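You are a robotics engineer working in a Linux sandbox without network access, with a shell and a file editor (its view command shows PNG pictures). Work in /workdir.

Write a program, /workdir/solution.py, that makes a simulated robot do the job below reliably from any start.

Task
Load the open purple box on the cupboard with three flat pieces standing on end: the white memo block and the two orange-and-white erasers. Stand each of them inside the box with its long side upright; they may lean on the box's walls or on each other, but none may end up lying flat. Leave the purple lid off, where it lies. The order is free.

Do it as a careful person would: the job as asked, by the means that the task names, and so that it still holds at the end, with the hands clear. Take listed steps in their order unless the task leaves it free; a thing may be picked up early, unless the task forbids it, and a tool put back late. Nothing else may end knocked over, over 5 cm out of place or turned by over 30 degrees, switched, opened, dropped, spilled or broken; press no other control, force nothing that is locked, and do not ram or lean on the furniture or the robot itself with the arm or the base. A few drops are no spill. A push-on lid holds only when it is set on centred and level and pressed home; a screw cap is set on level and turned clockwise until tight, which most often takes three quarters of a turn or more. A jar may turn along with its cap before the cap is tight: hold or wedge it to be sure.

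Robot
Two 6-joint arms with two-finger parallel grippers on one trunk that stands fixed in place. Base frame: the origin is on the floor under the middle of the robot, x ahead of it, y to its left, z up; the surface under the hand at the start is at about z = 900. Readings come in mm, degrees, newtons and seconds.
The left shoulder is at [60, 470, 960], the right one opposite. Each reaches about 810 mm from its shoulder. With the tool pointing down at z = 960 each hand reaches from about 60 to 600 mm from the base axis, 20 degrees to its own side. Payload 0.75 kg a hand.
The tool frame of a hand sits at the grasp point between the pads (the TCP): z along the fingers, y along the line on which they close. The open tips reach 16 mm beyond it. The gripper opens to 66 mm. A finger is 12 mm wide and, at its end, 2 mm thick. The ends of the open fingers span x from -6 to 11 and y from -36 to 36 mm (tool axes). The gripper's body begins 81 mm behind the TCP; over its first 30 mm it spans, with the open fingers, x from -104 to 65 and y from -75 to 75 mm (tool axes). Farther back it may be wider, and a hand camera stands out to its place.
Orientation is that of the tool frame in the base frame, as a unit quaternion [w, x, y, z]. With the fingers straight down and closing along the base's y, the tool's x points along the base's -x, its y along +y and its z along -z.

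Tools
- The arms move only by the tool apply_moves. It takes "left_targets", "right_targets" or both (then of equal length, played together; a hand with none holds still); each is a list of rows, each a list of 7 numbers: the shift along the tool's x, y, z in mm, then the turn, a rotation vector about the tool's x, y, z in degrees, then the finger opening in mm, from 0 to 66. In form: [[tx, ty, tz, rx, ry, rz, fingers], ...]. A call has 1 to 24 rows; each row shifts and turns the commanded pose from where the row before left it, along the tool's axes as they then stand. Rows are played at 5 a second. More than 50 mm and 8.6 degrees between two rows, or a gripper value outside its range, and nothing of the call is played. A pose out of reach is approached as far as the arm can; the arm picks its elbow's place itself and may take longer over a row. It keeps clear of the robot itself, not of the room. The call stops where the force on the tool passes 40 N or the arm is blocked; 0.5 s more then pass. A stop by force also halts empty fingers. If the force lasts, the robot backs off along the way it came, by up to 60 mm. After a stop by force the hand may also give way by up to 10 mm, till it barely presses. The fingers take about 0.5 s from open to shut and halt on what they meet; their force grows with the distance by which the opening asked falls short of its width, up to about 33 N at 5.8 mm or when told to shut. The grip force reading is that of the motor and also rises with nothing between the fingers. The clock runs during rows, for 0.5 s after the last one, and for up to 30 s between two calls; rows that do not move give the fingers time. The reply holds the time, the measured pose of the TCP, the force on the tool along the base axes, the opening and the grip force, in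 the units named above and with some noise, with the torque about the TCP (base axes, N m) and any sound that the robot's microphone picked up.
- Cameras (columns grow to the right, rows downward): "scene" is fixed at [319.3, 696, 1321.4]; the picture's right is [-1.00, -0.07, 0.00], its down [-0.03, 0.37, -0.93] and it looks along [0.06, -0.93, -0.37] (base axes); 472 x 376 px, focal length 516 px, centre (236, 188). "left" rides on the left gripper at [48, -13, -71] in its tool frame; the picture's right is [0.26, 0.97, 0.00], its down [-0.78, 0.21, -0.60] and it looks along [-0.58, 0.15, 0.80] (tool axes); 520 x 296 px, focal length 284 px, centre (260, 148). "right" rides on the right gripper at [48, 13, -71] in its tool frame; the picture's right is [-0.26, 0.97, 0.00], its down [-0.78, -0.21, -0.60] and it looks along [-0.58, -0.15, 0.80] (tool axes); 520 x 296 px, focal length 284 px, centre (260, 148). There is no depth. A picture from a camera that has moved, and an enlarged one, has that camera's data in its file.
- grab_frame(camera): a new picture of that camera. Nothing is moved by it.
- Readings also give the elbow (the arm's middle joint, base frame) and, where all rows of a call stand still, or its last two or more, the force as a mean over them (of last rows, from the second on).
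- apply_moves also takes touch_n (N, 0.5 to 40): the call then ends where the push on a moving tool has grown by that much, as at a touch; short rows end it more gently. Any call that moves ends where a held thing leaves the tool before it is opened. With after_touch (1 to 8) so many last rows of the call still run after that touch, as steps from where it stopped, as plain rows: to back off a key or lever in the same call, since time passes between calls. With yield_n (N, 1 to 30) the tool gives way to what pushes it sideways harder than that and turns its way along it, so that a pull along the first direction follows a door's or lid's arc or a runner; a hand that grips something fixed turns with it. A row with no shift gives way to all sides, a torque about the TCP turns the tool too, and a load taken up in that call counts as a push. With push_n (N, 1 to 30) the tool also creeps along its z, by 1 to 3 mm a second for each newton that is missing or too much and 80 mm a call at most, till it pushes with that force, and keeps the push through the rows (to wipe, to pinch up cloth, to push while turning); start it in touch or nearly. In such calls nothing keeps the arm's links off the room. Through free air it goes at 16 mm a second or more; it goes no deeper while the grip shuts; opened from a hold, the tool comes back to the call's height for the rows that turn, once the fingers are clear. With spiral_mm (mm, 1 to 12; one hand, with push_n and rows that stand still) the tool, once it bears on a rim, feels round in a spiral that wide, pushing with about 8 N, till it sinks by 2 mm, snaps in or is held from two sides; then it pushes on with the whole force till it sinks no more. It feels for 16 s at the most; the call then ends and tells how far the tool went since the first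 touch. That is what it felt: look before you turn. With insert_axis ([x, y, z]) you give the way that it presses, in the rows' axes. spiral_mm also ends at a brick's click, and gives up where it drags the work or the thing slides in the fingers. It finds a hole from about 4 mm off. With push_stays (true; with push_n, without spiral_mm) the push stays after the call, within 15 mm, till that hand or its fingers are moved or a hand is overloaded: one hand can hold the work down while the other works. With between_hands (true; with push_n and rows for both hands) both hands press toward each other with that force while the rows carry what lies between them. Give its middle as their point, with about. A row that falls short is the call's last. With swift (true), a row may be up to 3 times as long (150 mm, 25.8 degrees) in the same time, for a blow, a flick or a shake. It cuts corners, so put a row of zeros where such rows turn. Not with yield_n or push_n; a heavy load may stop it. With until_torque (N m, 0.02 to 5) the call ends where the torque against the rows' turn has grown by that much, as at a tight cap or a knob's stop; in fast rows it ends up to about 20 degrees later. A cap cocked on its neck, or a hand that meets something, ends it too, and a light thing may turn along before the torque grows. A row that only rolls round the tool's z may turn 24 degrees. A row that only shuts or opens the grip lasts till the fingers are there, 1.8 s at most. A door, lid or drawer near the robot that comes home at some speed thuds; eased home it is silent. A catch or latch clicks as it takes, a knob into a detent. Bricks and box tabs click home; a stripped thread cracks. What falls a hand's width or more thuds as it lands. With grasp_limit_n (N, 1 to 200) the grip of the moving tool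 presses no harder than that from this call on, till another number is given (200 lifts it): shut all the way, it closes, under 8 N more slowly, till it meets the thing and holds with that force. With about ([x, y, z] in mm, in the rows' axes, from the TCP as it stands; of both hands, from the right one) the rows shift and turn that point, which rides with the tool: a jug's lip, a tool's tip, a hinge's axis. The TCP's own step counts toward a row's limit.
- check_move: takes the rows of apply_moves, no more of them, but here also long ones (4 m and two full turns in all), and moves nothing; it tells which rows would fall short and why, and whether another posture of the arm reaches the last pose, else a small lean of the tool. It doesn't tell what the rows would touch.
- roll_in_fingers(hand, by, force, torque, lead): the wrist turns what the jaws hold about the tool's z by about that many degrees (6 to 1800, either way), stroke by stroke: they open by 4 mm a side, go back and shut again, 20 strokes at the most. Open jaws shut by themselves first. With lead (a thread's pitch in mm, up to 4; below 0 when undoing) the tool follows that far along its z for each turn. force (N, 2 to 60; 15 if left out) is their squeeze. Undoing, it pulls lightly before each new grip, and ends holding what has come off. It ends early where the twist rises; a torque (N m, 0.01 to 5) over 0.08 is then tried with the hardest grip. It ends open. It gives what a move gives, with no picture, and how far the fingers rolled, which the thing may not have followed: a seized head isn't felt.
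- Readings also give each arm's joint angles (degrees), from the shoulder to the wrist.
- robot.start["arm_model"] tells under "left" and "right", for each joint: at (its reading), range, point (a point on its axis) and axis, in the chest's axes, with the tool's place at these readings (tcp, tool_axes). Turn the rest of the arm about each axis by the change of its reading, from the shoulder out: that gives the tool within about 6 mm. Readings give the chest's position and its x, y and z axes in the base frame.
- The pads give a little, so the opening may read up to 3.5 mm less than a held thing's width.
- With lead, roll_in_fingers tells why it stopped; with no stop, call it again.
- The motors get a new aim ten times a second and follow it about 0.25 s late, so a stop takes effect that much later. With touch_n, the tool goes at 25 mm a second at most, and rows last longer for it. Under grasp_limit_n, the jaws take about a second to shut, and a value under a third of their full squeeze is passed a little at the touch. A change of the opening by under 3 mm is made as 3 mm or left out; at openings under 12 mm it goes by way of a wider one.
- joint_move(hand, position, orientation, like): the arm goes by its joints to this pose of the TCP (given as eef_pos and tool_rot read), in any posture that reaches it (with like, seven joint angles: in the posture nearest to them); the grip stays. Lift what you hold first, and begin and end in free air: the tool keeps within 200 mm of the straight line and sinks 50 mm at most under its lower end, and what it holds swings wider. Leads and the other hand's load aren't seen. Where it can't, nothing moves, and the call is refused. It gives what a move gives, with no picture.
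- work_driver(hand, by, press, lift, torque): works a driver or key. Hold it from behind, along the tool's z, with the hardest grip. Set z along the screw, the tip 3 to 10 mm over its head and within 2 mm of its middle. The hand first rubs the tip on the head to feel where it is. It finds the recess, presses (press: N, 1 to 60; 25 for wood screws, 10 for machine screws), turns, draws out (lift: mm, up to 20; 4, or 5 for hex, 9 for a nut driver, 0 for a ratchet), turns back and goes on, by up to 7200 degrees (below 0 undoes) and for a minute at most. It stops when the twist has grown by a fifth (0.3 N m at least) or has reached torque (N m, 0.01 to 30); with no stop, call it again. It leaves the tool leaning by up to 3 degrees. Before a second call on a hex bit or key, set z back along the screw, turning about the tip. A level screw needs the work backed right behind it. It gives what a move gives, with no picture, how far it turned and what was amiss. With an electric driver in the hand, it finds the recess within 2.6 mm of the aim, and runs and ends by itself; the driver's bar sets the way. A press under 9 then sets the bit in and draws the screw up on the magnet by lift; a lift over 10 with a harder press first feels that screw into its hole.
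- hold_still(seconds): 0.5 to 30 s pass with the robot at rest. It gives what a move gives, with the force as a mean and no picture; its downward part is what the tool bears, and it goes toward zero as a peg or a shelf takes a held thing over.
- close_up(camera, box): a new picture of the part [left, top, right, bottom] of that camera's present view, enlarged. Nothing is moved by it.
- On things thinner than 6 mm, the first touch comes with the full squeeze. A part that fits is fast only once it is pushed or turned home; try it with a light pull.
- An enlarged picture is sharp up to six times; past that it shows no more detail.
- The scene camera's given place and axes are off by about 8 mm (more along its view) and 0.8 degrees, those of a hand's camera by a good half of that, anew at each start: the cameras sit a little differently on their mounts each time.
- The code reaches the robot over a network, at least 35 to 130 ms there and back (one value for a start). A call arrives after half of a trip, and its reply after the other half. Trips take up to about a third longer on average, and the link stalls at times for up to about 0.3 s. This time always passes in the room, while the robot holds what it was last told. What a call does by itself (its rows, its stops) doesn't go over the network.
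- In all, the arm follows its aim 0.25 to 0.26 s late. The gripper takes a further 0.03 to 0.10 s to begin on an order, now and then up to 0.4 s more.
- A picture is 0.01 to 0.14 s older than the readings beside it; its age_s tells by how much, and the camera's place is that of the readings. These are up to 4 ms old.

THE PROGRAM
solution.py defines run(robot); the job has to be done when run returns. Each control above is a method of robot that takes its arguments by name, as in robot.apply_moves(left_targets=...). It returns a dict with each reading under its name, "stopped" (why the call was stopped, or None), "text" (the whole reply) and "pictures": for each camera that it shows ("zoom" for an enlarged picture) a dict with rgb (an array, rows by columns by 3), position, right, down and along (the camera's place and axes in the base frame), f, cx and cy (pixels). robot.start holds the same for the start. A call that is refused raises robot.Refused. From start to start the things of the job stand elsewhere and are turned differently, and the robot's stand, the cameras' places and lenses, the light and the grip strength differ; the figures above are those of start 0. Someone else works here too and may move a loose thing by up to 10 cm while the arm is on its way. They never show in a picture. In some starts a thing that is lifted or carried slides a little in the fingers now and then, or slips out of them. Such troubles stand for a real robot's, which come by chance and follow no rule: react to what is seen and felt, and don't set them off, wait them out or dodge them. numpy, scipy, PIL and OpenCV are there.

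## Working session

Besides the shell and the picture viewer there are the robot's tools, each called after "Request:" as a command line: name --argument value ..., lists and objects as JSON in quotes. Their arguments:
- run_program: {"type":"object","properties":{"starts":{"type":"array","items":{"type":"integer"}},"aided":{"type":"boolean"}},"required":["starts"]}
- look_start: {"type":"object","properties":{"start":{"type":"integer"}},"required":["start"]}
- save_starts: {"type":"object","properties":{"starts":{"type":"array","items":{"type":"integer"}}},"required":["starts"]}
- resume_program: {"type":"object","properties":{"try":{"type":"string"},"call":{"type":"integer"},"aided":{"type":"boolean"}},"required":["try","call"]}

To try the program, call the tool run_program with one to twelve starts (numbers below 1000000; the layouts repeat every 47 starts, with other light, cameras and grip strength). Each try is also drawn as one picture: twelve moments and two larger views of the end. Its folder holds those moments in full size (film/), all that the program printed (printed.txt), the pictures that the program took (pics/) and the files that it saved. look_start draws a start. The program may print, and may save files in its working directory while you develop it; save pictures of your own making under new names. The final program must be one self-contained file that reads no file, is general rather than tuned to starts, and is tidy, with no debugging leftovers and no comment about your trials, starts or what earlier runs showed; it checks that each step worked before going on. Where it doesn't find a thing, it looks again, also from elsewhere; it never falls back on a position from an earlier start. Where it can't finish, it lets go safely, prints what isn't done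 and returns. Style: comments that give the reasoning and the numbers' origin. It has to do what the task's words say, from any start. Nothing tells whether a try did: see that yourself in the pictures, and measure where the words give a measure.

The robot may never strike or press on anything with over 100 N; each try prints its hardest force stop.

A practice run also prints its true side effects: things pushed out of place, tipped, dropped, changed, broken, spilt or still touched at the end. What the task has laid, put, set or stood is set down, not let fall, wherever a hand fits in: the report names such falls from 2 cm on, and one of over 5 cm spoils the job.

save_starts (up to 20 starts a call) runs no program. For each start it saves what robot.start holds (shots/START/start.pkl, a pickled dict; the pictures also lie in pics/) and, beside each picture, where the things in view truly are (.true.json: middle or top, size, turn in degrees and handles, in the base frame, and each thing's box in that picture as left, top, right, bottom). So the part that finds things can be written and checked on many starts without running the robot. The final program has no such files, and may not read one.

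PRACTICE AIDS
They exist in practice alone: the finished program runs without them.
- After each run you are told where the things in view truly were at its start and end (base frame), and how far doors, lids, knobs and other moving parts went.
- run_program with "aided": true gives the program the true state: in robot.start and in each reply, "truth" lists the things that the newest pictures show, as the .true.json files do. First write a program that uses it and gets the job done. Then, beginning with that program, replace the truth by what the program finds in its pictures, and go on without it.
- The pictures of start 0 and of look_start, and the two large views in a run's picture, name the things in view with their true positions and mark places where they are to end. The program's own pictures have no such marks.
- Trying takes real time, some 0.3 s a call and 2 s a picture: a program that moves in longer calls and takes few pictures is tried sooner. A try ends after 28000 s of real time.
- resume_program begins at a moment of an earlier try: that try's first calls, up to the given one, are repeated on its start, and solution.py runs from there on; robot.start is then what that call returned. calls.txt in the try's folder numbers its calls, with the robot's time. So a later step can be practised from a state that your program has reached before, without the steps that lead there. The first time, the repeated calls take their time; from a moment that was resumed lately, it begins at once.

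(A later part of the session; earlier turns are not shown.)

```bash
cd /workdir; cat src/g_scout.py src/e_world.py src/b_shapes.py
```

```text
# ------------------------------------------------------------------ getting about and looking

# Hand poses over the cupboard as (x, y towards the arm's own side, tilt): the usual ones, and more.
OVERLOOKS = [(450, 210, 55), (450, 60, 55), (420, 60, 30), (420, 210, 30)]
MORE_OVERLOOKS = [(480, 0, 62), (480, 140, 62), (450, 280, 45), (380, 280, 25), (380, 140, 20), (380, 0, 20)]
PIECES = [MEMO, ERASER, ERASER_ON_EDGE]
HIGH = TABLE + 265      # the fingertips pass over the books, which are 235 mm tall


def level_spread(picture, across, height, tilt, yaw):
    """Covariance, in the camera's axes, of a pose known to so many mm and degrees in the room's."""
    axes = both_blocks(picture.camera[:3, :3].T)
    return axes @ np.diag([across, across, height, tilt, tilt, yaw]) ** 2 @ axes.T


def convincing(fit, match, shown):
    return fit is not None and fit.match > match and fit.shown > shown


def best_fit(fits):
    return max(fits, key=lambda fit: fit.match if fit else 0)


# A piece in the fingers: its pose in the tool frame, and the Pick by which it was taken.
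Load = namedtuple("Load", "arm piece hold pick")


class Scout:
    """Moves the hands through free air, and keeps track of where things are."""

    def __init__(self, robot):
        self.arms = [Arm(robot, "left"), Arm(robot, "right")]
        self.survey = Survey(self.arms)
        self.box, self.pieces, self.load = None, [], None

    def things(self, but=None):
        """The box and the pieces that are at rest."""
        held = self.load and self.load.piece
        return [thing for thing in [self.box] + self.pieces if thing not in (None, but, held)]

    def standing(self):
        return [piece for piece in self.pieces if piece.standing]

    def load_of(self, arm):
        return self.load if self.load and self.load.arm is arm else None

    # getting about

    def travel(self, arm, target):
        """Swings to target, by way of higher poses where the direct swing would come too low."""
        if target is None or arm.solve(target) is None:
            raise Trouble(f"a pose is out of the {arm.name} arm's reach")
        load = self.load_of(arm)
        held = load and (load.piece.kind, load.hold)
        lowest = carry(load.hold, load.piece.kind.hull) if load else np.array([[0, 0, 20]])

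        def clear(start, end):
            tools = [arm.tool(joints) for joints in np.linspace(start, end, 16)]
            return (min(carry(tool, lowest)[:, 2].min() for tool in tools) > TABLE + 30
                    and clearance(tools, arm.opening, self.things(), held) > 15)

        def raised(tool, height):
            high = arm.within_reach(shifted(tool, (0, 0, TABLE + height - tool[2, 3])))
            return tool if high is None or tool[2, 3] > TABLE + height - 5 else high

        here = arm.tool()
        for height in (0, 160, 220):
            first, last = raised(here, height), raised(target, height)
            if clear(arm.joints if first is here else arm.solve(first), arm.solve(last)):
                break
        if first is not here:
            arm.move(first, 30)
        (arm.swing if load else arm.jump)(arm.solve(last))
        if last is not target:
            arm.move(target, 30)

    def park(self, arm):
        """Before its own shoulder, high up and out of the other arm's way."""
        self.travel(arm, tool_pose((270, 380 * arm.side, HIGH), -20 * arm.side, 0))

    def bring(self, arm, target):
        """Takes one arm to work, after the other has made room."""
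        for other in self.arms:
            if other is not arm and other.tool()[1, 3] * other.side < 340:
                self.park(other)
        self.travel(arm, target)

    def working(self):
        """The calibrated arms, beginning with the one that is out over the cupboard."""
        return sorted((arm for arm in self.arms if arm.calibrated), key=lambda arm: arm.tool()[1, 3] * arm.side)

    def overlook(self, arm, x, y, tilt):
        """High over the cupboard, with the camera on top of the hand and looking down."""
        self.bring(arm, arm.within_reach(tool_pose((x, y * arm.side, HIGH), 0, tilt, 180)))

    def aimed(self, arm, target, aside, tilt, roll):
        """The nearest pose that shows target between the fingertips, the hand pointing aside from
        the line from the shoulder; None if it is out of reach."""
        frame = tool_pose((0, 0, 0), bearing(target - arm.shoulder) + aside, tilt, roll)
        camera = frame @ arm.mount
        beyond = max(thing.pose[1, 3] for thing in self.things()) + 200       # where the books may be
        for distance in range(210, 520, 15):
            tool = shifted(frame, target - carry(camera, np.array([0, -.1, 1]) * distance))
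            body = carry(tool, BODY)
            if (tool[2, 3] > TABLE + 125 and arm.solve(tool, 20) is not None and clearance([tool], WIDE, self.things()) > 20
                    and (body[body[:, 1] > beyond, 2] > HIGH).all()):
                return tool
        return None

    # looking

    def view(self, arm, subject=None, whole=None, around=None):
        """A picture in which what is known to be in front of the subject is marked as hiding it."""
        picture, load = arm.picture(whole, around), self.load_of(arm)
        arm.hide_fingers(picture)
        if load and load.piece is subject:
            return picture
        if load:
            picture.hide(carry(inverse(arm.mount) @ load.hold, load.piece.kind.hull), 5)
        eye = inverse(picture.camera)
        for thing in self.things(subject) if arm.calibrated and subject else []:
            corners = carry(eye @ thing.pose, thing.kind.hull)
            nearer = np.linalg.norm((eye @ thing.pose)[:3, 3]) < np.linalg.norm((eye @ subject.pose)[:3, 3])
            if corners[:, 2].min() < 10:
                continue
            if thing is self.box and (nearer or subject.standing):
                picture.hide(corners, window=corners[thing.kind.hull[:, 2] > 0])
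            elif thing.standing and (nearer or subject is self.box or subject.standing):
                picture.hide(corners, 5)
        return picture

    def enlarged(self, arm, subject, whole, seen):
        return self.view(arm, subject, whole, whole.project(carry(seen, subject.kind.hull)))

    def measure(self, arm, whole, thing, guess, shown):
        """Fits a thing that rests on the cupboard near guess, in the whole view and then in an
        enlarged one, and takes it in.  At least the share shown of its outline must be in view."""
        height, tilt = (3, 1.5) if arm.calibrated else (15, 4)
        kind, spread = thing.kind, level_spread(whole, 20, height, tilt, 10)
        rough = fit_thing(whole, kind, inverse(whole.camera) @ guess, spread, 8)
        if not convincing(rough, .4, shown):
            return False
        close = self.enlarged(arm, thing, whole, rough.seen)
        # The box is 2 mm from square, which only an enlarged picture of most of it can tell.
        fit = best_fit(fit_thing(close, kind, rough.seen @ pose(rot_z(quarter)), spread, 3)
                       for quarter in ((0, 90) if kind is BOX and rough.shown > .6 else (0,)))
        if not convincing(fit, .65 if arm.calibrated else .8, shown):
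            return False
        place, before = close.camera @ fit.seen, thing.pose
        rise, slant = place[2, 3] - TABLE - kind.size[2] / 2, np.arccos(min(1, place[2, 2])) / DEG
        # Seen from above, the lid has the box's outline, but it lies 50 mm lower.
        if abs(rise) < (7 if arm.calibrated else 25) and slant < (6 if arm.calibrated else 10) and (kind is BOX or not self.in_box(place)):
            self.survey.add(arm, close, thing, fit)
        elif kind is not BOX and fit.match > .8 and -3 < rise < 25 and slant < 25:
            thing.pose, thing.spot = place, None          # it rests on something flat
        else:
            return False
        if thing is self.box:
            skew = bearing(thing.pose[:, 0]) - bearing(before[:, 0])
            change = thing.pose @ pose(rot_z(wrapped(skew, 90) - skew)) @ inverse(before)
            for piece in self.standing():
                piece.pose = change @ piece.pose
        return True

    def in_box(self, place):
        return np.abs((inverse(self.box.pose) @ place)[:2, 3]).max() < BOX.size[0] / 2

    def look(self, arm, thing, shown=.45):
        """Looks for a thing where it was, and else as far round there as someone may have moved it."""
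        whole, place = self.view(arm, thing), thing.pose[:2, 3]
        if arm.calibrated and self.measure(arm, whole, thing, thing.pose, shown):
            return True
        guesses = search(whole, thing.kind, place - 130, place + 130)
        if not arm.calibrated and thing is not self.box:
            # Such an arm sees all things out of place, and could take one eraser for the other.
            guesses = [guess for guess in guesses if np.linalg.norm(guess[:2, 3] - place) < 35]
        return any(not self.known(thing.kind, guess, but=thing) and self.measure(arm, whole, thing, guess, max(shown, .35))
                   for guess in guesses)

    def find_box(self, arm):
        """Looks from high up for the box, which someone may have moved."""
        for view in OVERLOOKS + MORE_OVERLOOKS:
            self.overlook(arm, *view)
            if self.look(arm, self.box, shown=.3):
                return
        raise Trouble("the box is no longer to be seen")

    def known(self, kind, place, but=None):
        """Whether another thing of this name is known to be there."""
        return any(thing.kind.name == kind.name and np.linalg.norm((thing.pose - place)[:2, 3]) < 20
                   for thing in self.things(but))

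    def missing(self, kind):
        count = sum(thing.kind.name == kind.name for thing in [self.box] + self.pieces if thing)
        return count < (2 if kind.name == ERASER.name else 1)

    def discover(self, arm, kinds):
        """Takes in the things of these kinds that the camera shows and that are still missing."""
        picture = self.view(arm)
        for kind in filter(self.missing, kinds):
            for guess in search(picture, kind, *AREA):
                thing = Thing(kind, guess)
                if self.missing(kind) and not self.known(kind, guess) and self.measure(arm, picture, thing, guess, .7):
                    if kind is BOX:
                        self.box = thing
                    else:
                        self.pieces.append(thing)

    def sweep(self, arms, kinds, rounds=(OVERLOOKS, MORE_OVERLOOKS)):
        """Looks over the cupboard, from more and more places, until none of kinds is missing."""
        for views, arm in itertools.product(rounds, arms):
            for view in views:
                if any(map(self.missing, kinds)):
                    self.overlook(arm, *view)
                    self.discover(arm, kinds)
        return not any(map(self.missing, kinds))

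    def chart(self):
        pictures = []
        for arm, view in itertools.product(self.working(), OVERLOOKS):
            self.overlook(arm, *view)
            picture = self.view(arm)
            for thing in self.things():
                picture.hide(carry(inverse(picture.camera) @ thing.pose, thing.kind.hull), 3)
            pictures.append(picture)
        return Chart(pictures)

    # calibrating

    def find_mount(self, arm):
        """The fingertips must show against something bright, so one picture is not trusted alone.
        If no two agree, the mount stays as the robot reports it."""
        mounts = []
        for view in ((400, 90, 35), (400, 10, 30), (450, 150, 25), (360, 50, 35), (480, 60, 30)):
            self.overlook(arm, *view)
            mount = fit_mount(arm.picture(), arm.reported_mount, arm.width)
            if mount is not None and any(np.abs(difference(mount, other)).max() < .7 for other in mounts):
                arm.mount = mount
                return
            mounts += [] if mount is None else [mount]

    def calibrate(self, arm):
        """Looks from postures (aside, tilt, roll) like those of the work to come: at the box, which
        is large and like nothing else, or at a piece if the arm gets much nearer to that."""
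        good = 0
        for posture in [(20, 50, 180), (-25, 55, 180), (-45, 35, 180), (45, 35, 180), (0, 5, 0), (45, 10, 0),
                        (-45, 10, 0), (15, 65, 180), (-20, 20, 0), (25, 25, 0), (-12, 40, 180), (0, 60, 180)]:
            views = [(self.aimed(arm, thing.pose[:3, 3], *posture), thing) for thing in self.things()]
            views = [(np.linalg.norm((tool - thing.pose)[:3, 3]) - (thing is self.box) * (120 if good else 400), tool, thing)
                     for tool, thing in views if tool is not None]
            if views and good < 7:
                _, tool, thing = min(views, key=lambda view: view[0])
                self.bring(arm, tool)
                good += self.look(arm, thing)
        arm.calibrated = good >= 3

    def get_bearings(self):
        """Finds the box and calibrates the arms, first the one that is nearer to it."""
        for arm in self.arms:
            # Straight up first: the hand may start among tall things.
            here = arm.tool()
            arm.move(arm.within_reach(shifted(here, (min(0, 290 - here[0, 3]), 0, max(0, HIGH - here[2, 3])))), 30)
        for arm in self.arms:
            self.park(arm)
        for arm in self.arms:
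            self.find_mount(arm)
        if not self.sweep(self.arms[::-1], [BOX]):
            raise Trouble("the box is nowhere to be seen")
        for arm in sorted(self.arms, key=lambda arm: np.linalg.norm(self.box.pose[:3, 3] - arm.shoulder)):
            self.calibrate(arm)
            self.sweep([arm] * arm.calibrated, PIECES, [OVERLOOKS])
        if not self.working():
            raise Trouble("the cameras do not make out the box")
# -------------------------------------------------------------------------------- calibration

class Thing:
    """The box or a piece, with its pose as last seen."""

    def __init__(self, kind, place):
        self.kind, self.pose = kind, place
        self.spot = None          # its entry in the Survey, while it has not been moved
        self.standing = False     # stands in the box


# whiten: turns a miss of seen into standard deviations; spot: index of the (x, y, yaw) seen.
Sighting = namedtuple("Sighting", "arm joints kind seen whiten spot")


class Survey:
    """Least squares over all sightings for the arms' errors and the places of the things.
    That things lie level on the cupboard is what pins the arms' errors down."""

    # How large the errors are: joint offsets, the shoulder's shift, the tool's shift and turn.
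    ERRORS = np.array([1.5, 1, 1, 3, 2.5, 3, 3, 3, 3, 1, 1, 1, .3, .3, .3])
    # What the model leaves unexplained in a sighting: mm along, and degrees about, the camera's axes.
    FLOOR = np.array([.5, .5, .8, .4, .4, .3])

    def __init__(self, arms):
        self.arms, self.sightings, self.spots, self.cost = arms, [], [], 0

    def adjust(self, passes):
        """Gauss-Newton with Cauchy weights, so that one bad fit can't spoil the rest."""
        count = len(self.ERRORS)
        prior = np.r_[np.tile(self.ERRORS, 2), np.full(3 * len(self.spots), 1e3)] ** -2
        for _ in range(passes):
            errors = np.concatenate([arm.errors for arm in self.arms] + [np.zeros(3 * len(self.spots))])
            normal, pull, self.cost = np.diag(prior), -prior * errors, prior @ errors ** 2
            for arm, joints, kind, seen, whiten, spot in self.sightings:
                tool, place = arm.tool(joints), lying(kind, *self.spots[spot])
                camera = tool @ arm.mount
                miss = whiten @ difference(seen, inverse(camera) @ place)
                moves = np.c_[arm.chain(joints + arm.errors[:6])[1], np.eye(6)[:, :3], both_blocks(tool[:3, :3])]
                moves[:3] += np.cross(moves[3:].T, place[:3, 3] - tool[:3, 3]).T * DEG
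                slope = whiten @ both_blocks(camera[:3, :3].T) @ np.c_[-moves, np.eye(6)[:, [0, 1, 5]]]
                index = np.r_[count * self.arms.index(arm) + np.arange(count), 2 * count + 3 * spot + np.arange(3)]
                trust = 1 / (1 + miss @ miss / 30)
                normal[np.ix_(index, index)] += trust * slope.T @ slope
                pull[index] += trust * slope.T @ miss
                self.cost += 30 * np.log1p(miss @ miss / 30)
            change = np.linalg.solve(normal, pull)
            for arm, part in zip(self.arms, change[:2 * count].reshape(2, -1)):
                arm.errors = arm.errors + part
            self.spots = list(self.spots + change[2 * count:].reshape(-1, 3))

    def add(self, arm, picture, thing, fit):
        """Takes in a sighting and sets the thing's pose from it."""
        place, weight, turned = picture.camera @ fit.seen, fit.weight, np.eye(4)
        if thing.spot is not None:
            # The fit may have turned a symmetric thing round; the box is square to within its walls.
            off = self.spots[thing.spot][2] - bearing(place[:, 0])
            turned = pose(rot_z(off - wrapped(off, 90 if thing.kind is BOX else thing.kind.symmetry)))
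        seen = fit.seen @ turned
        spread = np.linalg.inv(weight + 1e-4 * np.eye(6)) + np.diag(self.FLOOR ** 2)
        whiten = np.linalg.cholesky(np.linalg.inv(spread)).T
        before = [arm.errors for arm in self.arms], self.spots, self.cost
        for spot in (thing.spot, None):
            if spot is None:
                thing.spot = len(self.spots)
                self.spots = self.spots + [np.r_[place[:2, 3], bearing((place @ turned)[:, 0])]]
            self.sightings.append(Sighting(arm, picture.joints, thing.kind, seen, whiten, thing.spot))
            self.adjust(3 if arm.calibrated else 8)
            if spot is None or self.cost < before[2] + 25:
                break
            # It does not square with the earlier ones, so the thing has been moved: a new spot.
            self.sightings.pop()
            for each, errors in zip(self.arms, before[0]):
                each.errors = errors
            self.spots = before[1]
        # Near this posture the picture is the better guide; the survey fills in what it leaves open.
        picture.camera = arm.tool(picture.joints) @ arm.mount
        expected = inverse(picture.camera) @ lying(thing.kind, *self.spots[thing.spot])
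        leeway = np.diag((1.5 * self.FLOOR) ** -2)
        seen = nudged(expected, np.linalg.solve(weight + leeway, weight @ difference(seen, expected)))
        thing.pose = picture.camera @ seen @ (inverse(turned) if thing.kind is BOX else np.eye(4))


# ------------------------------------------------------------------------------------- shapes
# Sizes were measured by fitting these models to enlarged pictures.  The frame of a thing sits in
# its middle, with x along its length and z across its thickness (the box's: upwards).

def rounded_rectangle(width, depth, radius, steps=4):
    arc = np.linspace(0, np.pi / 2, steps)
    corners = [(1, 1), (-1, 1), (-1, -1), (1, -1)]
    return np.vstack([np.c_[x * (width / 2 - radius) + radius * np.cos(arc + i * np.pi / 2),
                            y * (depth / 2 - radius) + radius * np.sin(arc + i * np.pi / 2)]
                      for i, (x, y) in enumerate(corners)])


def layers(*rings):
    """Corner points of a solid from (outline, height) pairs."""
    return np.vstack([np.c_[ring, np.full(len(ring), height)] for ring, height in rings])


def cuboid(size):
    return np.array(list(itertools.product((-.5, .5), repeat=3))) * size


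def rounded_cuboid(size, radius):
    length, width, thickness = size
    rings = []
    for end, angle in itertools.product((-1, 1), (0, 45 * DEG, 90 * DEG)):
        inset = radius * (1 - np.cos(angle))
        rings.append((rounded_rectangle(length - 2 * inset, width - 2 * inset, radius - inset + .01, 3),
                      end * (thickness / 2 - radius + radius * np.sin(angle))))
    return layers(*rings)


# size: the bounding box; hull: corner points; colour: of the hull's outline;
# symmetry: the turn about z after which it looks the same; sleeve: a band round it, or None.
Kind = namedtuple("Kind", "name size hull colour symmetry sleeve")
Sleeve = namedtuple("Sleeve", "section start end")

BOX_WALL, BOX_FLOOR, BOX_CORNER = 3.0, 4.0, 7.7
BOX = Kind("box", np.array([100, 102, 58.5]),
           layers((rounded_rectangle(100, 102, BOX_CORNER), 29.25), (rounded_rectangle(100, 102, BOX_CORNER), -24.35),
                  (rounded_rectangle(97.1, 99.1, 6.2), -27.8), (rounded_rectangle(90.2, 92.2, 2.8), -29.25)),
           "purple", 180, None)
MEMO = Kind("memo block", np.array([82, 58, 14.2]), cuboid([82, 58, 14.2]), "white", 180, None)
ERASER = Kind("eraser", np.array([61.6, 22, 11.6]), rounded_cuboid([61.6, 21.6, 11.2], 1.5), "white", 360,
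              Sleeve(np.array([(11, 5.8), (-11, 5.8), (-11, -5.8), (11, -5.8)]), -29.3, 8.3))
# A dropped eraser may come to rest on its narrow side.
ERASER_ON_EDGE = ERASER._replace(size=ERASER.size[[0, 2, 1]], hull=ERASER.hull[:, [0, 2, 1]],
                                 sleeve=ERASER.sleeve._replace(section=ERASER.sleeve.section[::-1, ::-1]))


def lying(kind, x, y, yaw):
    return pose(rot_z(yaw), (x, y, TABLE + kind.size[2] / 2))


def finger(side, opening):
    """Corner points of a finger in the tool frame, as the hand camera shows it: a wedge."""
    sections = [(16, (-1.05, 8.9), (0, 1.8)), (-30, (-17.2, 18.1), (4.3, 21.9)),
                (-50, (-24.2, 22.1), (6.2, 30.6))]
    return np.array([(x, side * (opening / 2 + y), z) for z, xs, ys in sections for x in xs for y in ys])
```

```bash
cd /workdir; cat src/c_vision.py; cat dev/wrapper.py; cat build.sh lg.sh
```

```text
# ------------------------------------------------------------------------------------- vision

def camera_frame(shot):
    """The camera's pose as the robot reports it (x right, y down, z along the view)."""
    left, _, right = np.linalg.svd(np.array([shot["right"], shot["down"], shot["along"]]).T)
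    return pose(left @ right, shot["position"])


def sample(image, pixels):
    return cv2.remap(image, pixels[..., 0].astype(np.float32), pixels[..., 1].astype(np.float32),
                     cv2.INTER_LINEAR, borderMode=cv2.BORDER_REPLICATE)


def fill_hull(mask, pixels, value=1):
    hull = cv2.convexHull(np.clip(pixels, -9000, 9000).astype(np.float32))
    cv2.fillConvexPoly(mask, np.round(hull * 8).astype(np.int32), value, shift=3)


def chroma(rgb):
    """Red and blue against green, as logarithms, which shadows hardly change; and brightness."""
    smooth = cv2.GaussianBlur(rgb, (0, 0), .8)
    logs = np.log(smooth + 4)
    return logs[..., 0] - logs[..., 1], logs[..., 2] - logs[..., 1], smooth.max(2)


class Picture:
    """A picture with a map (0 to 1) for each colour of the job, and of what is hidden."""

    WOOD = np.array([.16, -.33])    # chroma of the cupboard under neutral light

    def __init__(self, shot, cast=None):
        self.rgb = shot["rgb"].astype(np.float32)
        self.focal = shot["f"]
        self.centre = np.array([shot["cx"], shot["cy"]]) - .5
        self.hidden = np.zeros(self.rgb.shape[:2], np.float32)
        self.joints = self.camera = None      # the arm's joints and the camera's pose, set by the arm
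        red, blue, value = chroma(self.rgb)
        # The wood tells the camera's colour cast and exposure.
        wood = (red > .04) & (red < .33) & (blue < -.18) & (blue > -.55) & (value > 50)
        enough = wood.sum() > 2000
        if cast is None:
            cast = np.array([np.median(red[wood]), np.median(blue[wood])]) - self.WOOD if enough else np.zeros(2)
        self.cast = cast
        red, blue = red - cast[0], blue - cast[1]
        value = value / (np.median(value[wood]) if enough else 100)
        # White reads (-.06, -.02), orange (.65, -1.3), purple (.25, .38); shadowed white leans
        # halfway to the wood.  The fingers are under .4 of the wood's brightness.
        maps = dict(white=ramp(blue - red, -.5, -.2) * ramp(red + blue, .45, .2) * ramp(value, .15, .28),
                    orange=ramp(red - blue, .75, 1.3) * ramp(red, .25, .45),
                    purple=ramp(red + blue, 0, .4) * ramp(blue, -.15, .1),
                    wood=ramp(red - blue, .2, .35) * ramp(red - blue, 1.1, .9) * ramp(red, .02, .08),
                    dark=ramp(value, .62, .38))
        maps["bright"] = maps["white"] * ramp(value, .55, .8)    # the memo's top, unlike grey things
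        self.colour = {name: image.astype(np.float32) for name, image in maps.items()}

    def project(self, points):
        """Pixels of points given in the camera's frame."""
        return points[..., :2] / np.maximum(points[..., 2:], 1) * self.focal + self.centre

    def inside(self, pixels, margin=0):
        return ((pixels >= margin) & (pixels <= np.array(self.hidden.shape[::-1]) - 1 - margin)).all(-1)

    def shows(self, points):
        """The share of a convex solid's outline (camera's frame) that is in view and not hidden."""
        pixels = self.project(silhouette(self, points)[0])
        return (self.inside(pixels, 4) & (sample(self.hidden, pixels[None])[0] < .5)).mean()

    def lacks(self, colour, points):
        """Whether much of what is in view of a convex solid (camera's frame) is not of its colour."""
        mask = np.zeros(self.hidden.shape, np.uint8)
        fill_hull(mask, self.project(points))
        shown = self.colour[colour][mask > self.hidden]
        return len(shown) > 1000 and shown.mean() < .7

    def hide(self, points, margin=2, window=None):
        """Marks what a convex solid (camera's frame) covers, but for a window in it."""
        mask = np.zeros(self.hidden.shape, np.uint8)
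        fill_hull(mask, self.project(points))
        if window is not None:
            fill_hull(mask, self.project(window), 0)
        self.hidden = np.maximum(self.hidden, cv2.dilate(mask, np.ones((2 * margin + 1,) * 2, np.uint8)))


def along_edges(picture, starts, ends, inner):
    """Points every few pixels along edges (camera's frame), with the picture's normals that point
    away from the pixel inner."""
    first, last = picture.project(starts), picture.project(ends)
    lengths = np.linalg.norm(last - first, axis=1) + 1e-9
    normals = (last - first)[:, ::-1] * [1, -1] / lengths[:, None]
    normals *= np.sign(((first - inner) * normals).sum(1))[:, None]
    total = np.r_[0, np.cumsum(lengths)]
    marks = np.arange(1, total[-1], max(4, total[-1] / 600))
    edge = np.searchsorted(total, marks, "right") - 1
    share = ((marks - total[edge]) / lengths[edge])[:, None]
    near, far = starts[edge], ends[edge]
    share = share / far[:, 2:] / ((1 - share) / near[:, 2:] + share / far[:, 2:])   # perspective
    return near + share * (far - near), normals[edge]


def silhouette(picture, points):
    pixels = picture.project(points)
    ring = points[cv2.convexHull(pixels.astype(np.float32), returnPoints=False).ravel()]
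    return along_edges(picture, ring, np.roll(ring, -1, 0), pixels.mean(0))


def outlines(picture, kind, seen):
    """(colour, points, normals) of each outline that the thing shows at the pose seen."""
    points, normals = silhouette(picture, carry(seen, kind.hull))
    if kind.sleeve is None:
        return [(kind.colour, points, normals)]
    section, start, end = kind.sleeve
    along = carry(inverse(seen), points)[:, 0]
    bare = (along < start - .5) | (along > end + 1)
    found = [(kind.colour, points[bare], normals[bare])]
    # The sleeve's outline is the border of those of its faces that look towards the camera.
    count = len(section)
    rings = [carry(seen, np.c_[np.full(count, x), section]) for x in (start, end)]
    step = np.roll(section, -1, 0) - section
    facing = ((inverse(seen)[1:3, 3] - section) * step[:, ::-1] * [1, -1]).sum(1) > 0
    faces, rims = np.flatnonzero(facing), np.flatnonzero(facing != np.roll(facing, 1))
    if len(faces):
        starts = np.vstack([rings[0][faces], rings[1][faces], rings[0][rims]])
        ends = np.vstack([rings[0][(faces + 1) % count], rings[1][(faces + 1) % count], rings[1][rims]])
        found.append(("orange", *along_edges(picture, starts, ends, picture.project(starts).mean(0))))
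    return found


def find_edges(picture, colour, points, normals, reach):
    """Where the colour ends, within reach pixels along each normal.  Returns the places, which of
    them were found, and which could have been (in view and not hidden)."""
    pixels = picture.project(points)
    steps = np.arange(-reach - 3, reach + 4.)
    lines = pixels[:, None] + normals[:, None] * steps[:, None]
    at = np.arange(3, len(steps) - 3)

    def fall(profile):
        sums = np.cumsum(np.concatenate([0 * profile[:, :1], profile], 1), 1)
        return (sums[:, at] - sums[:, at - 3] - sums[:, at + 4] + sums[:, at + 1]) / 3

    # Plain contrast counts too where the colour goes on, as before the grey wall; and anywhere near
    # the outline, since a shadowed face takes on the wood's hue.
    shade = sample(picture.colour[colour], lines)
    logs = np.log(sum(sample(picture.rgb, lines + aside * normals[:, None, ::-1] * [1, -1]) for aside in (-2, 0, 2)) + 24)
    change = np.linalg.norm(fall(logs), axis=2)
    drop = fall(shade) + .45 * np.maximum(ramp(change, .03, .16) * shade[:, -3:].mean(1, keepdims=True),
                                          ramp(change, .05, .25) * (reach <= 4))
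    best = np.argmax(drop * (1 - .3 * (steps[at] / (reach + .1)) ** 2), 1)
    edges = pixels + normals * steps[at][best][:, None]
    # To a fraction of a pixel: how much of a short line across the edge has the inner colour.
    across = np.arange(-3.5, 3.6, .5)[:, None]
    for _ in range(2):
        line = sample(picture.rgb, edges[:, None] + normals[:, None] * across)
        outer = line[:, -3:].mean(1)
        contrast = line[:, :3].mean(1) - outer
        strength = (contrast ** 2).sum(1) + 1e-6
        share = np.clip(((line[:, 2:-2] - outer[:, None]) * contrast[:, None]).sum(2) / strength[:, None], -.2, 1.2)
        edges = edges + normals * np.clip((share.mean(1) - .5) * 5.5, -1.5, 1.5)[:, None]

    def in_view(places):
        covered = sample(picture.hidden, places[:, None] + normals[:, None] * across[::7]).max(1)
        return picture.inside(places, 4) & (covered < .5)

    visible = in_view(pixels)
    return edges, visible & in_view(edges) & (drop[np.arange(len(best)), best] > .35) & (strength > 80), visible


# seen: the thing's pose in the camera's frame; weight: the inverse covariance of a change of it;
# match: the share of its visible outline that lies on an edge; shown: the share that is visible.
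Fit = namedtuple("Fit", "seen weight match shown")


def fit_outline(picture, trace, guess, spread, reaches):
    """Moves the outlines trace(pose) onto the picture's edges, narrowing the search pass by pass.
    spread is the covariance of the guess.  Returns None if hardly any edge is found."""
    seen, prior = guess, np.linalg.inv(spread)
    for reach in reaches:
        parts = [(points, normals, *find_edges(picture, colour, points, normals, reach))
                 for colour, points, normals in trace(seen) if len(points)]
        if not parts:
            return None
        points, normals, edges, found, visible = (np.concatenate(column) for column in zip(*parts))
        if found.sum() < 8:
            return None
        own, normals, edges = carry(inverse(seen), points[found]), normals[found], edges[found]
        for _ in range(3):
            points = carry(seen, own)
            miss = ((edges - picture.project(points)) * normals).sum(1)
            depth = points[:, 2:]
            slope = np.c_[normals, -(normals * points[:, :2]).sum(1) / depth[:, 0]] * picture.focal / depth
            slope = np.c_[slope, np.cross(points - seen[:3, 3], slope) * DEG]
            # An edge point is good to .3 px, but neighbours err alike: count twenty at the most.
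            trust = min(1, 20 / len(miss)) / .3 ** 2 / (1 + (miss / max(.5, reach / 4)) ** 2)
            weight = slope.T @ (slope * trust[:, None])
            seen = nudged(seen, np.linalg.solve(weight + prior, slope.T @ (trust * miss) - prior @ difference(seen, guess)))
    # On an edge means within a pixel, or within the .3 mm to which the models are true.
    on_edge = np.abs(miss) < max(1, .3 * picture.focal / np.median(depth))
    return Fit(seen, weight, on_edge.sum() / visible.sum(), visible.mean())


def fit_thing(picture, kind, guess, spread, slack):
    """Fits a thing whose guessed outline may be up to slack mm off."""
    first = np.clip(slack * picture.focal / guess[2, 3], 3, 40)
    reaches = np.round(np.geomspace(first, 2, 7)).astype(int)
    return fit_outline(picture, lambda seen: outlines(picture, kind, seen), guess, spread, [reaches[0], *reaches])


def fit_mount(picture, mount, opening):
    """The camera's pose in the tool frame, from where the fingertips are in its picture."""
    def trace(tool):
        for side in (-1, 1):
            points, normals = silhouette(picture, carry(tool, finger(side, opening)))
            tip = carry(inverse(tool), points)[:, 2] > -18      # farther back the wedge is not true
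            yield "dark", points[tip], normals[tip]

    # The description gives about 4 mm and half a degree for the mount's error.
    fit = fit_outline(picture, trace, inverse(mount), np.diag([3, 3, 3, .5, .5, .5]) ** 2, (25, 20, 12, 8, 5, 3, 3, 2))
    return inverse(fit.seen) if fit and fit.match > .5 else None


class Overhead:
    """A picture redrawn on a level plane as seen from above, where a thing has one size everywhere."""

    def __init__(self, picture, height, low, high, cell):
        self.picture, self.height, self.low, self.cell = picture, height, np.array(low, float), cell
        xs, ys = np.meshgrid(*(np.arange(a, b, cell) for a, b in zip(low, high)))
        points = carry(inverse(picture.camera), np.dstack([xs, ys, np.full(xs.shape, height)]))
        self.pixels = picture.project(points)
        self.known = (picture.inside(self.pixels) & (points[..., 2] > 20)
                      & (sample(picture.hidden, self.pixels) < .5))

    def colour(self, name, unknown):
        return np.where(self.known, sample(self.picture.colour[name], self.pixels), unknown).astype(np.float32)

    def cells(self, points):
        """Where points appear on the plane, looking from the camera."""
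        eye = self.picture.camera[:3, 3]
        rays = points - eye
        return (eye[:2] + rays[:, :2] * (self.height - eye[2]) / np.minimum(rays[:, 2:], -1) - self.low) / self.cell

    def scores(self, kind, place):
        """How well the thing, looking as it would at place, fits each cell: (score, yaw) maps.
        The score is the share of its colours inside its outline less that just outside."""
        middle = self.cells(lying(kind, *place, 0)[None, :3, 3])[0]
        solids = [(self.colour("bright" if kind is MEMO else kind.colour, .4), kind.hull)]
        if kind.sleeve:
            section, start, end = kind.sleeve
            solids.append((self.colour("orange", .4), layers((section, start), (section, end))[:, [2, 0, 1]]))
        yaws, maps = np.arange(0, 90 if kind is BOX else kind.symmetry, 10), []
        for yaw in yaws:
            drawn = [self.cells(carry(lying(kind, *place, yaw), points)) - middle for _, points in solids]
            half = min(int(np.abs(drawn[0]).max()) + 4, 60)
            stencil = np.zeros((2 * half + 1,) * 2, np.uint8)
            for label, cells in enumerate(drawn, 1):
                fill_hull(stencil, cells + half, label)
            border = (cv2.dilate(stencil, np.ones((5, 5), np.uint8)) > 0) & (stencil == 0)
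            border = border / max(border.sum(), 1)
            maps.append(sum(cv2.filter2D(colour, -1, (stencil == label) / np.count_nonzero(stencil) - border,
                                         borderType=cv2.BORDER_REPLICATE)
                            for label, (colour, _) in enumerate(solids, 1)))
        return np.max(maps, 0), yaws[np.argmax(maps, 0)]


def search(picture, kind, low, high):
    """Poses between the corners low and high where the thing may lie on the cupboard, best first."""
    height, length = TABLE + kind.size[2] / 2, kind.size[0]
    cell = length / 25
    plan = Overhead(picture, height, np.subtract(low, length), np.add(high, length), cell)
    if not plan.known.any():
        return []
    score, _ = plan.scores(kind, plan.low + np.argwhere(plan.known).mean(0)[::-1] * cell)
    found = []
    for _ in range(4):
        _, best, _, spot = cv2.minMaxLoc(score)
        if best < .25:
            break
        cv2.circle(score, spot, 12, -1, -1)
        # How much of its sides a thing shows depends on where it is, so score it again there.
        place = plan.low + np.array(spot) * cell
        near = Overhead(picture, height, place - 1.8 * length, place + 1.8 * length, cell)
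        local, yaws = near.scores(kind, place)
        around = np.zeros(local.shape, np.uint8)
        cv2.circle(around, (len(local) // 2,) * 2, 10, 1, -1)
        _, best, _, spot = cv2.minMaxLoc(local, around)
        place = near.low + np.array(spot) * cell
        if best > .35 and all(np.linalg.norm(place - other[:2, 3]) > kind.size[1] for _, other in found):
            found.append((best, lying(kind, *place, yaws[spot[::-1]])))
    return [place for _, place in sorted(found, key=lambda entry: -entry[0])]


class Chart:
    """Where the cupboard's top is bare wood, by the vote of several pictures."""

    CELL = 3

    def __init__(self, pictures):
        plans = [Overhead(picture, TABLE, *AREA, self.CELL) for picture in pictures]
        wood, views = sum(plan.colour("wood", 0) for plan in plans), sum(plan.known for plan in plans)
        self.bare = cv2.medianBlur((wood > .6 * np.maximum(views, 1)).astype(np.uint8), 5)

    def clear_under(self, piece):
        """The wood that a piece and its shadow hide is bare once it is gone."""
        corners = carry(piece.pose, cuboid(piece.kind.size + 24))
        fill_hull(self.bare, (corners[:, :2] - AREA[0]) / self.CELL)

    def is_bare(self, points):
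        """Whether all under the hull of these points is."""
        cells = (points[:, :2] - AREA[0]) / self.CELL
        mask = np.zeros_like(self.bare)
        fill_hull(mask, cells)
        return (cells > 0).all() and (cells < self.bare.shape[::-1]).all() and self.bare[mask > 0].all()


import sys; sys.path.insert(0,'/workdir/dev')
from wrap import run
#!/bin/sh
cd /workdir && cat src/[a-z]_*.py > dev/main.py
#!/bin/sh
# high-level lines of the logs
for r in "$@"; do for d in /workdir/runs/$r; do echo "== $(basename $d)"; grep -E '^\[[0-9]+ [0-9]+\] [^ ]|^Traceback|Error' $d/log.txt | grep -vE '\] (mount|calibrated) |lacks#[0-9]+ False' | cut -c1-${W:-190}; done; done
```

```bash
cd /workdir; kill 4512; cat dev/wrap.py; grep -c . /tmp/ra.txt; grep -viE 'c-?[0-9].*c-?[0-9].*c-?[0-9]' /tmp/ra.txt | head; ls runs/025_start64; grep -nE '^\[(29[5-9]|30[0-9]|40[0-9]|41[0-9]|42[0-9]|43[0-5]) ' runs/025_start64/log.txt | cut -c1-220
```

```text
"dev wrapper: runs main with logging"
import sys,pickle,time,traceback,numpy as np
sys.path.insert(0,'/workdir/dev')
import main as m, dbg, cv2
LOG=open('log.txt','w'); state={'t':0,'truth':None,'n':0,'calls':0}; PICS=[]; FITS=[]; SENDS=[]
def log(*a): print('[%d %.0f]'%(state['calls'],state['t']),*a,file=LOG,flush=True)
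r1=lambda v:np.round(v,1)
def P(M): return '%s yaw %.1f tilt %.1f'%(r1(M[:3,3]),m.bearing(M[:,0]),np.degrees(np.arccos(np.clip(M[2,2],-1,1))))
class Proxy:
    def __init__(s,r): s.r=r; s.start=r.start; s.Refused=r.Refused
    def __getattr__(s,n):
        f=getattr(s.r,n)
        def g(**k):
            x=f(**k); state['calls']+=1; state['t']=x.get('time_s',state['t']); state['reply']=x
            if x.get('truth'): state['truth']=x['truth']
            if x.get('stopped'): log('STOP',x['text'][:600])
            if n in('apply_moves','joint_move'):
                ex=[l for l in x['text'].split('\n') if l and 'joints allow' not in l and not l.startswith(('left_','right_','time_s','chest'))]
                if ex and ex!=state.get('ex'): log('  text',' | '.join(ex)[:300]); state['ex']=ex
            for p in (x.get('pictures') or {}).values(): state['shot']=p
            return x
        return g
def hook(obj,name,after=None,before=None):
    f=getattr(obj,name)
    def g(*a,**k):
        if before: before(*a,**k)
        t=time.process_time()
        try: r=f(*a,**k)
        except m.Trouble as e:
            if not getattr(e,'told',0): log('TROUBLE in',name,e); e.told=1
            raise
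        state['dt']=time.process_time()-t
        if after: after(r,*a,**k)
        return r
    setattr(obj,name,g)
def tr():
    T=state['truth']; T=T.get('things',T) if isinstance(T,dict) else T
    return ' '.join('%s%s t%s;'%(t['name'][:1],str([int(v) for v in t['centre']]).replace(' ',''),t.get('tilt')) for t in T or [] if t['name'] in('eraser','memo block') and 'centre' in t)
def onpic(p,arm,*a,**k):
    p.id=len(PICS); p.call=state['calls']
    for q in PICS[-6:-4]:
        if 'pic' in q: q['hidden']=q.pop('pic').hidden>.5
    PICS.append(dict(shot=state['shot'],arm=arm.name,cast=p.cast,joints=p.joints,camera=p.camera,mount=arm.mount,width=arm.width,truth=state['truth'],call=state['calls'],pic=p))
def onfit(f,p,kind,guess,spread,slack):
    FITS.append(dict(id=p.id,kind=kind.name,guess=guess,spread=spread,slack=slack,fit=f and tuple(f)))
def install():
    hook(m.Arm,'picture',onpic); hook(m,'fit_thing',onfit)
    hook(m.Arm,'settle',lambda r,a,t,*x,**k: log('  settle' if r else 'SETTLE FAILED',a.name,r1(m.difference(a.tool(),t))))
    hook(m.Arm,'move',lambda r,a,t,*x,**k: log('  move',a.name,r1(t[:3,3]),'err',r1(m.difference(a.tool(),t)),'q',np.round(a.joints),'F',state['reply'][a.name+'_ft_force']))
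    hook(m.Arm,'swing',lambda r,a,q: log('  swing',a.name,r1(a.tool()[:3,3]),'q',np.round(a.joints),'dq',r1(a.joints-q)))
    hook(m.Arm,'jump',lambda r,a,q: log('  jump',a.name,r1(a.tool()[:3,3]),'q',np.round(a.joints),'dq',r1(a.joints-q)))
    hook(m.Arm,'grip',lambda r,a,o,**k: log('  grip',a.name,o,a.width,state['reply'][a.name+'_finger_force']))
    def b(s,a,p,t,f): state['c0']=s.cost; state['p0']=t.pose
    hook(m.Survey,'add',lambda r,s,a,p,t,f: log(' seen#%d'%p.id,a.name,t.kind.name,'%.2f/%.2f'%(f.match,f.shown),'spot',t.spot,'dc %.1f'%(s.cost-state['c0']),P(t.pose),'d',r1(m.difference(t.pose,state['p0'])[:3])),b)
    hook(m.Job,'look',lambda r,j,a,t,**k: r or log('LOOK FAILED #%d'%(len(PICS)-1),t.kind.name))
    hook(m.Job,'calibrate',lambda r,j,a: log('calibrated' if a.calibrated else 'NOT CALIBRATED',a.name,r1(a.errors)))
    hook(m.Job,'find_mount',lambda r,j,a: log('mount',a.name,r1(m.difference(a.mount,a.reported_mount))))
    hook(m.Job,'pick',None,lambda j,p,pl,*x: log('PICK',p.kind.name,pl.arm.name,pl.end,pl.tilt,'cost %.1f'%pl.cost))
    def sb(a,c,**k): state['s0']=(a.joints.copy(),a.command.copy())
    hook(m.Arm,'send',lambda r,a,c,**k: SENDS.append((state['calls'],a.name,*state['s0'],np.array(c),a.joints.copy(),a.lag_errors.copy())),sb)
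    import extra; extra.install(m,hook,log,state,PICS,FITS,tr,P)
def run(robot,fn=None):
    install()
    try: (fn or m.run)(Proxy(robot))
    except Exception: log(traceback.format_exc()); traceback.print_exc(limit=-2,file=sys.stdout)
    for p in PICS:
        if 'pic' in p: p['hidden']=p.pop('pic').hidden>.5
    pickle.dump(dict(pics=PICS,fits=FITS,sends=SENDS,start=dict(robot.start)),open('log.pkl','wb'))
    print('done t',state['t'],'calls',state['calls'])
37
calls.txt
chart180.png
film
film.png
log.pkl
log.txt
pics
printed.txt
solution.py
207:[295 382]  seen#130 left box 1.00/0.27 spot 0 dc 6.3 [621.  -23.  928.8] yaw 147.8 tilt 0.6 d [ 0.1 -1.  -0.1]
208:[296 384]   move left [ 625.5  -27.3 1043.7] err [ 0.2  1.  -2.5  0.4  0.1  0.2] q [ -40.   57.   22.  -10.   40. -166.] F [-9.6, 6.3, -0.5]
209:[296 384]   settle left [ 0.2  1.  -2.5  0.4  0.1  0.2]
210:[297 385]   move left [ 627.8  -29.8 1024.6] err [ 1.1  1.4 -9.2  0.6  0.7  0.2] q [ -40.   57.   26.  -11.   36. -165.] F [7.6, -6.7, 6.1]
211:[298 387]   move left [ 630.1  -32.4 1005.4] err [ 0.1 -0.  -8.3  0.5  0.5 -0.1] q [ -40.   58.   28.  -13.   34. -164.] F [7.5, -5.8, 5.4]
212:[299 388]   move left [632.4 -34.9 986.2] err [-0.6  0.1 -9.8  0.9  1.1  0. ] q [ -40.   60.   28.  -13.   32. -163.] F [-26.0, 20.9, 0.6]
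213:[300 389] STOP time_s: 389.4
230:[300 389]   text stops so far: 1, the hardest at 40 N | stopped in row 4 (left hand): the force on the tool passed its limit at 40 N (the readings are from after the stop); the commanded pose is now the measured one
231:[300 389] TROUBLE in send the left arm stopped in row 4 (left hand): the force on the tool passed its limit at 40 N (the readings are from after the stop); the commanded pose is now the measured one
232:[301 390]   text stops so far: 1, the hardest at 40 N
233:[305 396] TROUBLE in move the left hand has met something
234:[305 396] RECOVER m[632,-42,1003] t91; e[617,-10,935] t90; e[623,11,935] t90;
235:[307 398]   move left [ 623.6  -30.5 1060. ] err [ 1.7 -1.1 -8.8 -0.5  0.3  0.4] q [ -40.   55.   26.  -12.   35. -164.] F [-9.5, 9.5, -8.8]
236:[307 398] LAY [380.3 177.9 919.8]
237:[308 400] STOP time_s: 399.7
254:[308 400]   text stops so far: 2, the hardest at 40 N | stopped in row 2 (left hand): the force on the tool passed its limit at 40 N (the readings are from after the stop); the commanded pose is now the measured one
255:[308 400] TROUBLE in send the left arm stopped in row 2 (left hand): the force on the tool passed its limit at 40 N (the readings are from after the stop); the commanded pose is now the measured one
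256:[309 401]   text stops so far: 2, the hardest at 40 N
328:[400 514]  seen#176 left box 0.94/0.91 spot 0 dc 2.4 [620.6 -22.3 928.4] yaw 147.7 tilt 0.4 d [ 0.1 -0.4 -0.4]
329:[402 514] standing#178 False eras None [621.6  -8.8 934. ] lean 1
330:[403 517] STOP time_s: 516.7
348:[403 517]   text stops so far: 3, the hardest at 40 N | stopped (left hand): the force on the tool passed its limit at 40 N (the readings are from after the stop); the commanded pose is now the measured one
349:[404 520] STOP time_s: 519.8
367:[404 520]   text stops so far: 4, the hardest at 40 N | stopped in row 13 (left hand): the force on the tool passed its limit at 40 N (the readings are from after the stop); the commanded pose is now the measured one
368:[404 520] TROUBLE in send the left arm stopped in row 13 (left hand): the force on the tool passed its limit at 40 N (the readings are from after the stop); the commanded pose is now the measured one
369:[405 521]   text stops so far: 4, the hardest at 40 N
370:[432 555] TROUBLE in swing the left hand has met something
371:[432 555] RECOVER m[588,-17,945] t90; e[618,-10,935] t90; e[624,11,935] t90;
372:[433 557]   move left [ 594.6   26.4 1060. ] err [-2.  -0.  18.  -0.7 -1.7 -0.3] q [-37.  45.  31. -13.  57. -50.] F [-27.7, 21.1, -12.1]
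373:[434 558] STOP time_s: 558.0
390:[434 558]   text stops so far: 5, the hardest at 40 N | stopped (left hand): the force on the tool passed its limit at 40 N (the readings are from after the stop); the commanded pose is now the measured one
391:[435 563]   text stops so far: 5, the hardest at 40 N
392:[435 563]   swing left [ 543.1   98.1 1210.9] q [ -37.   21.   50.   -4.   53. -172.] dq [-0.  -1.7  2.  -0.6 -2.1  0.7]
393:[435 563]   jump left [ 543.1   98.1 1210.9] q [ -37.   21.   50.   -4.   53. -172.] dq [-0.  -1.7  2.  -0.6 -2.1  0.7]
```

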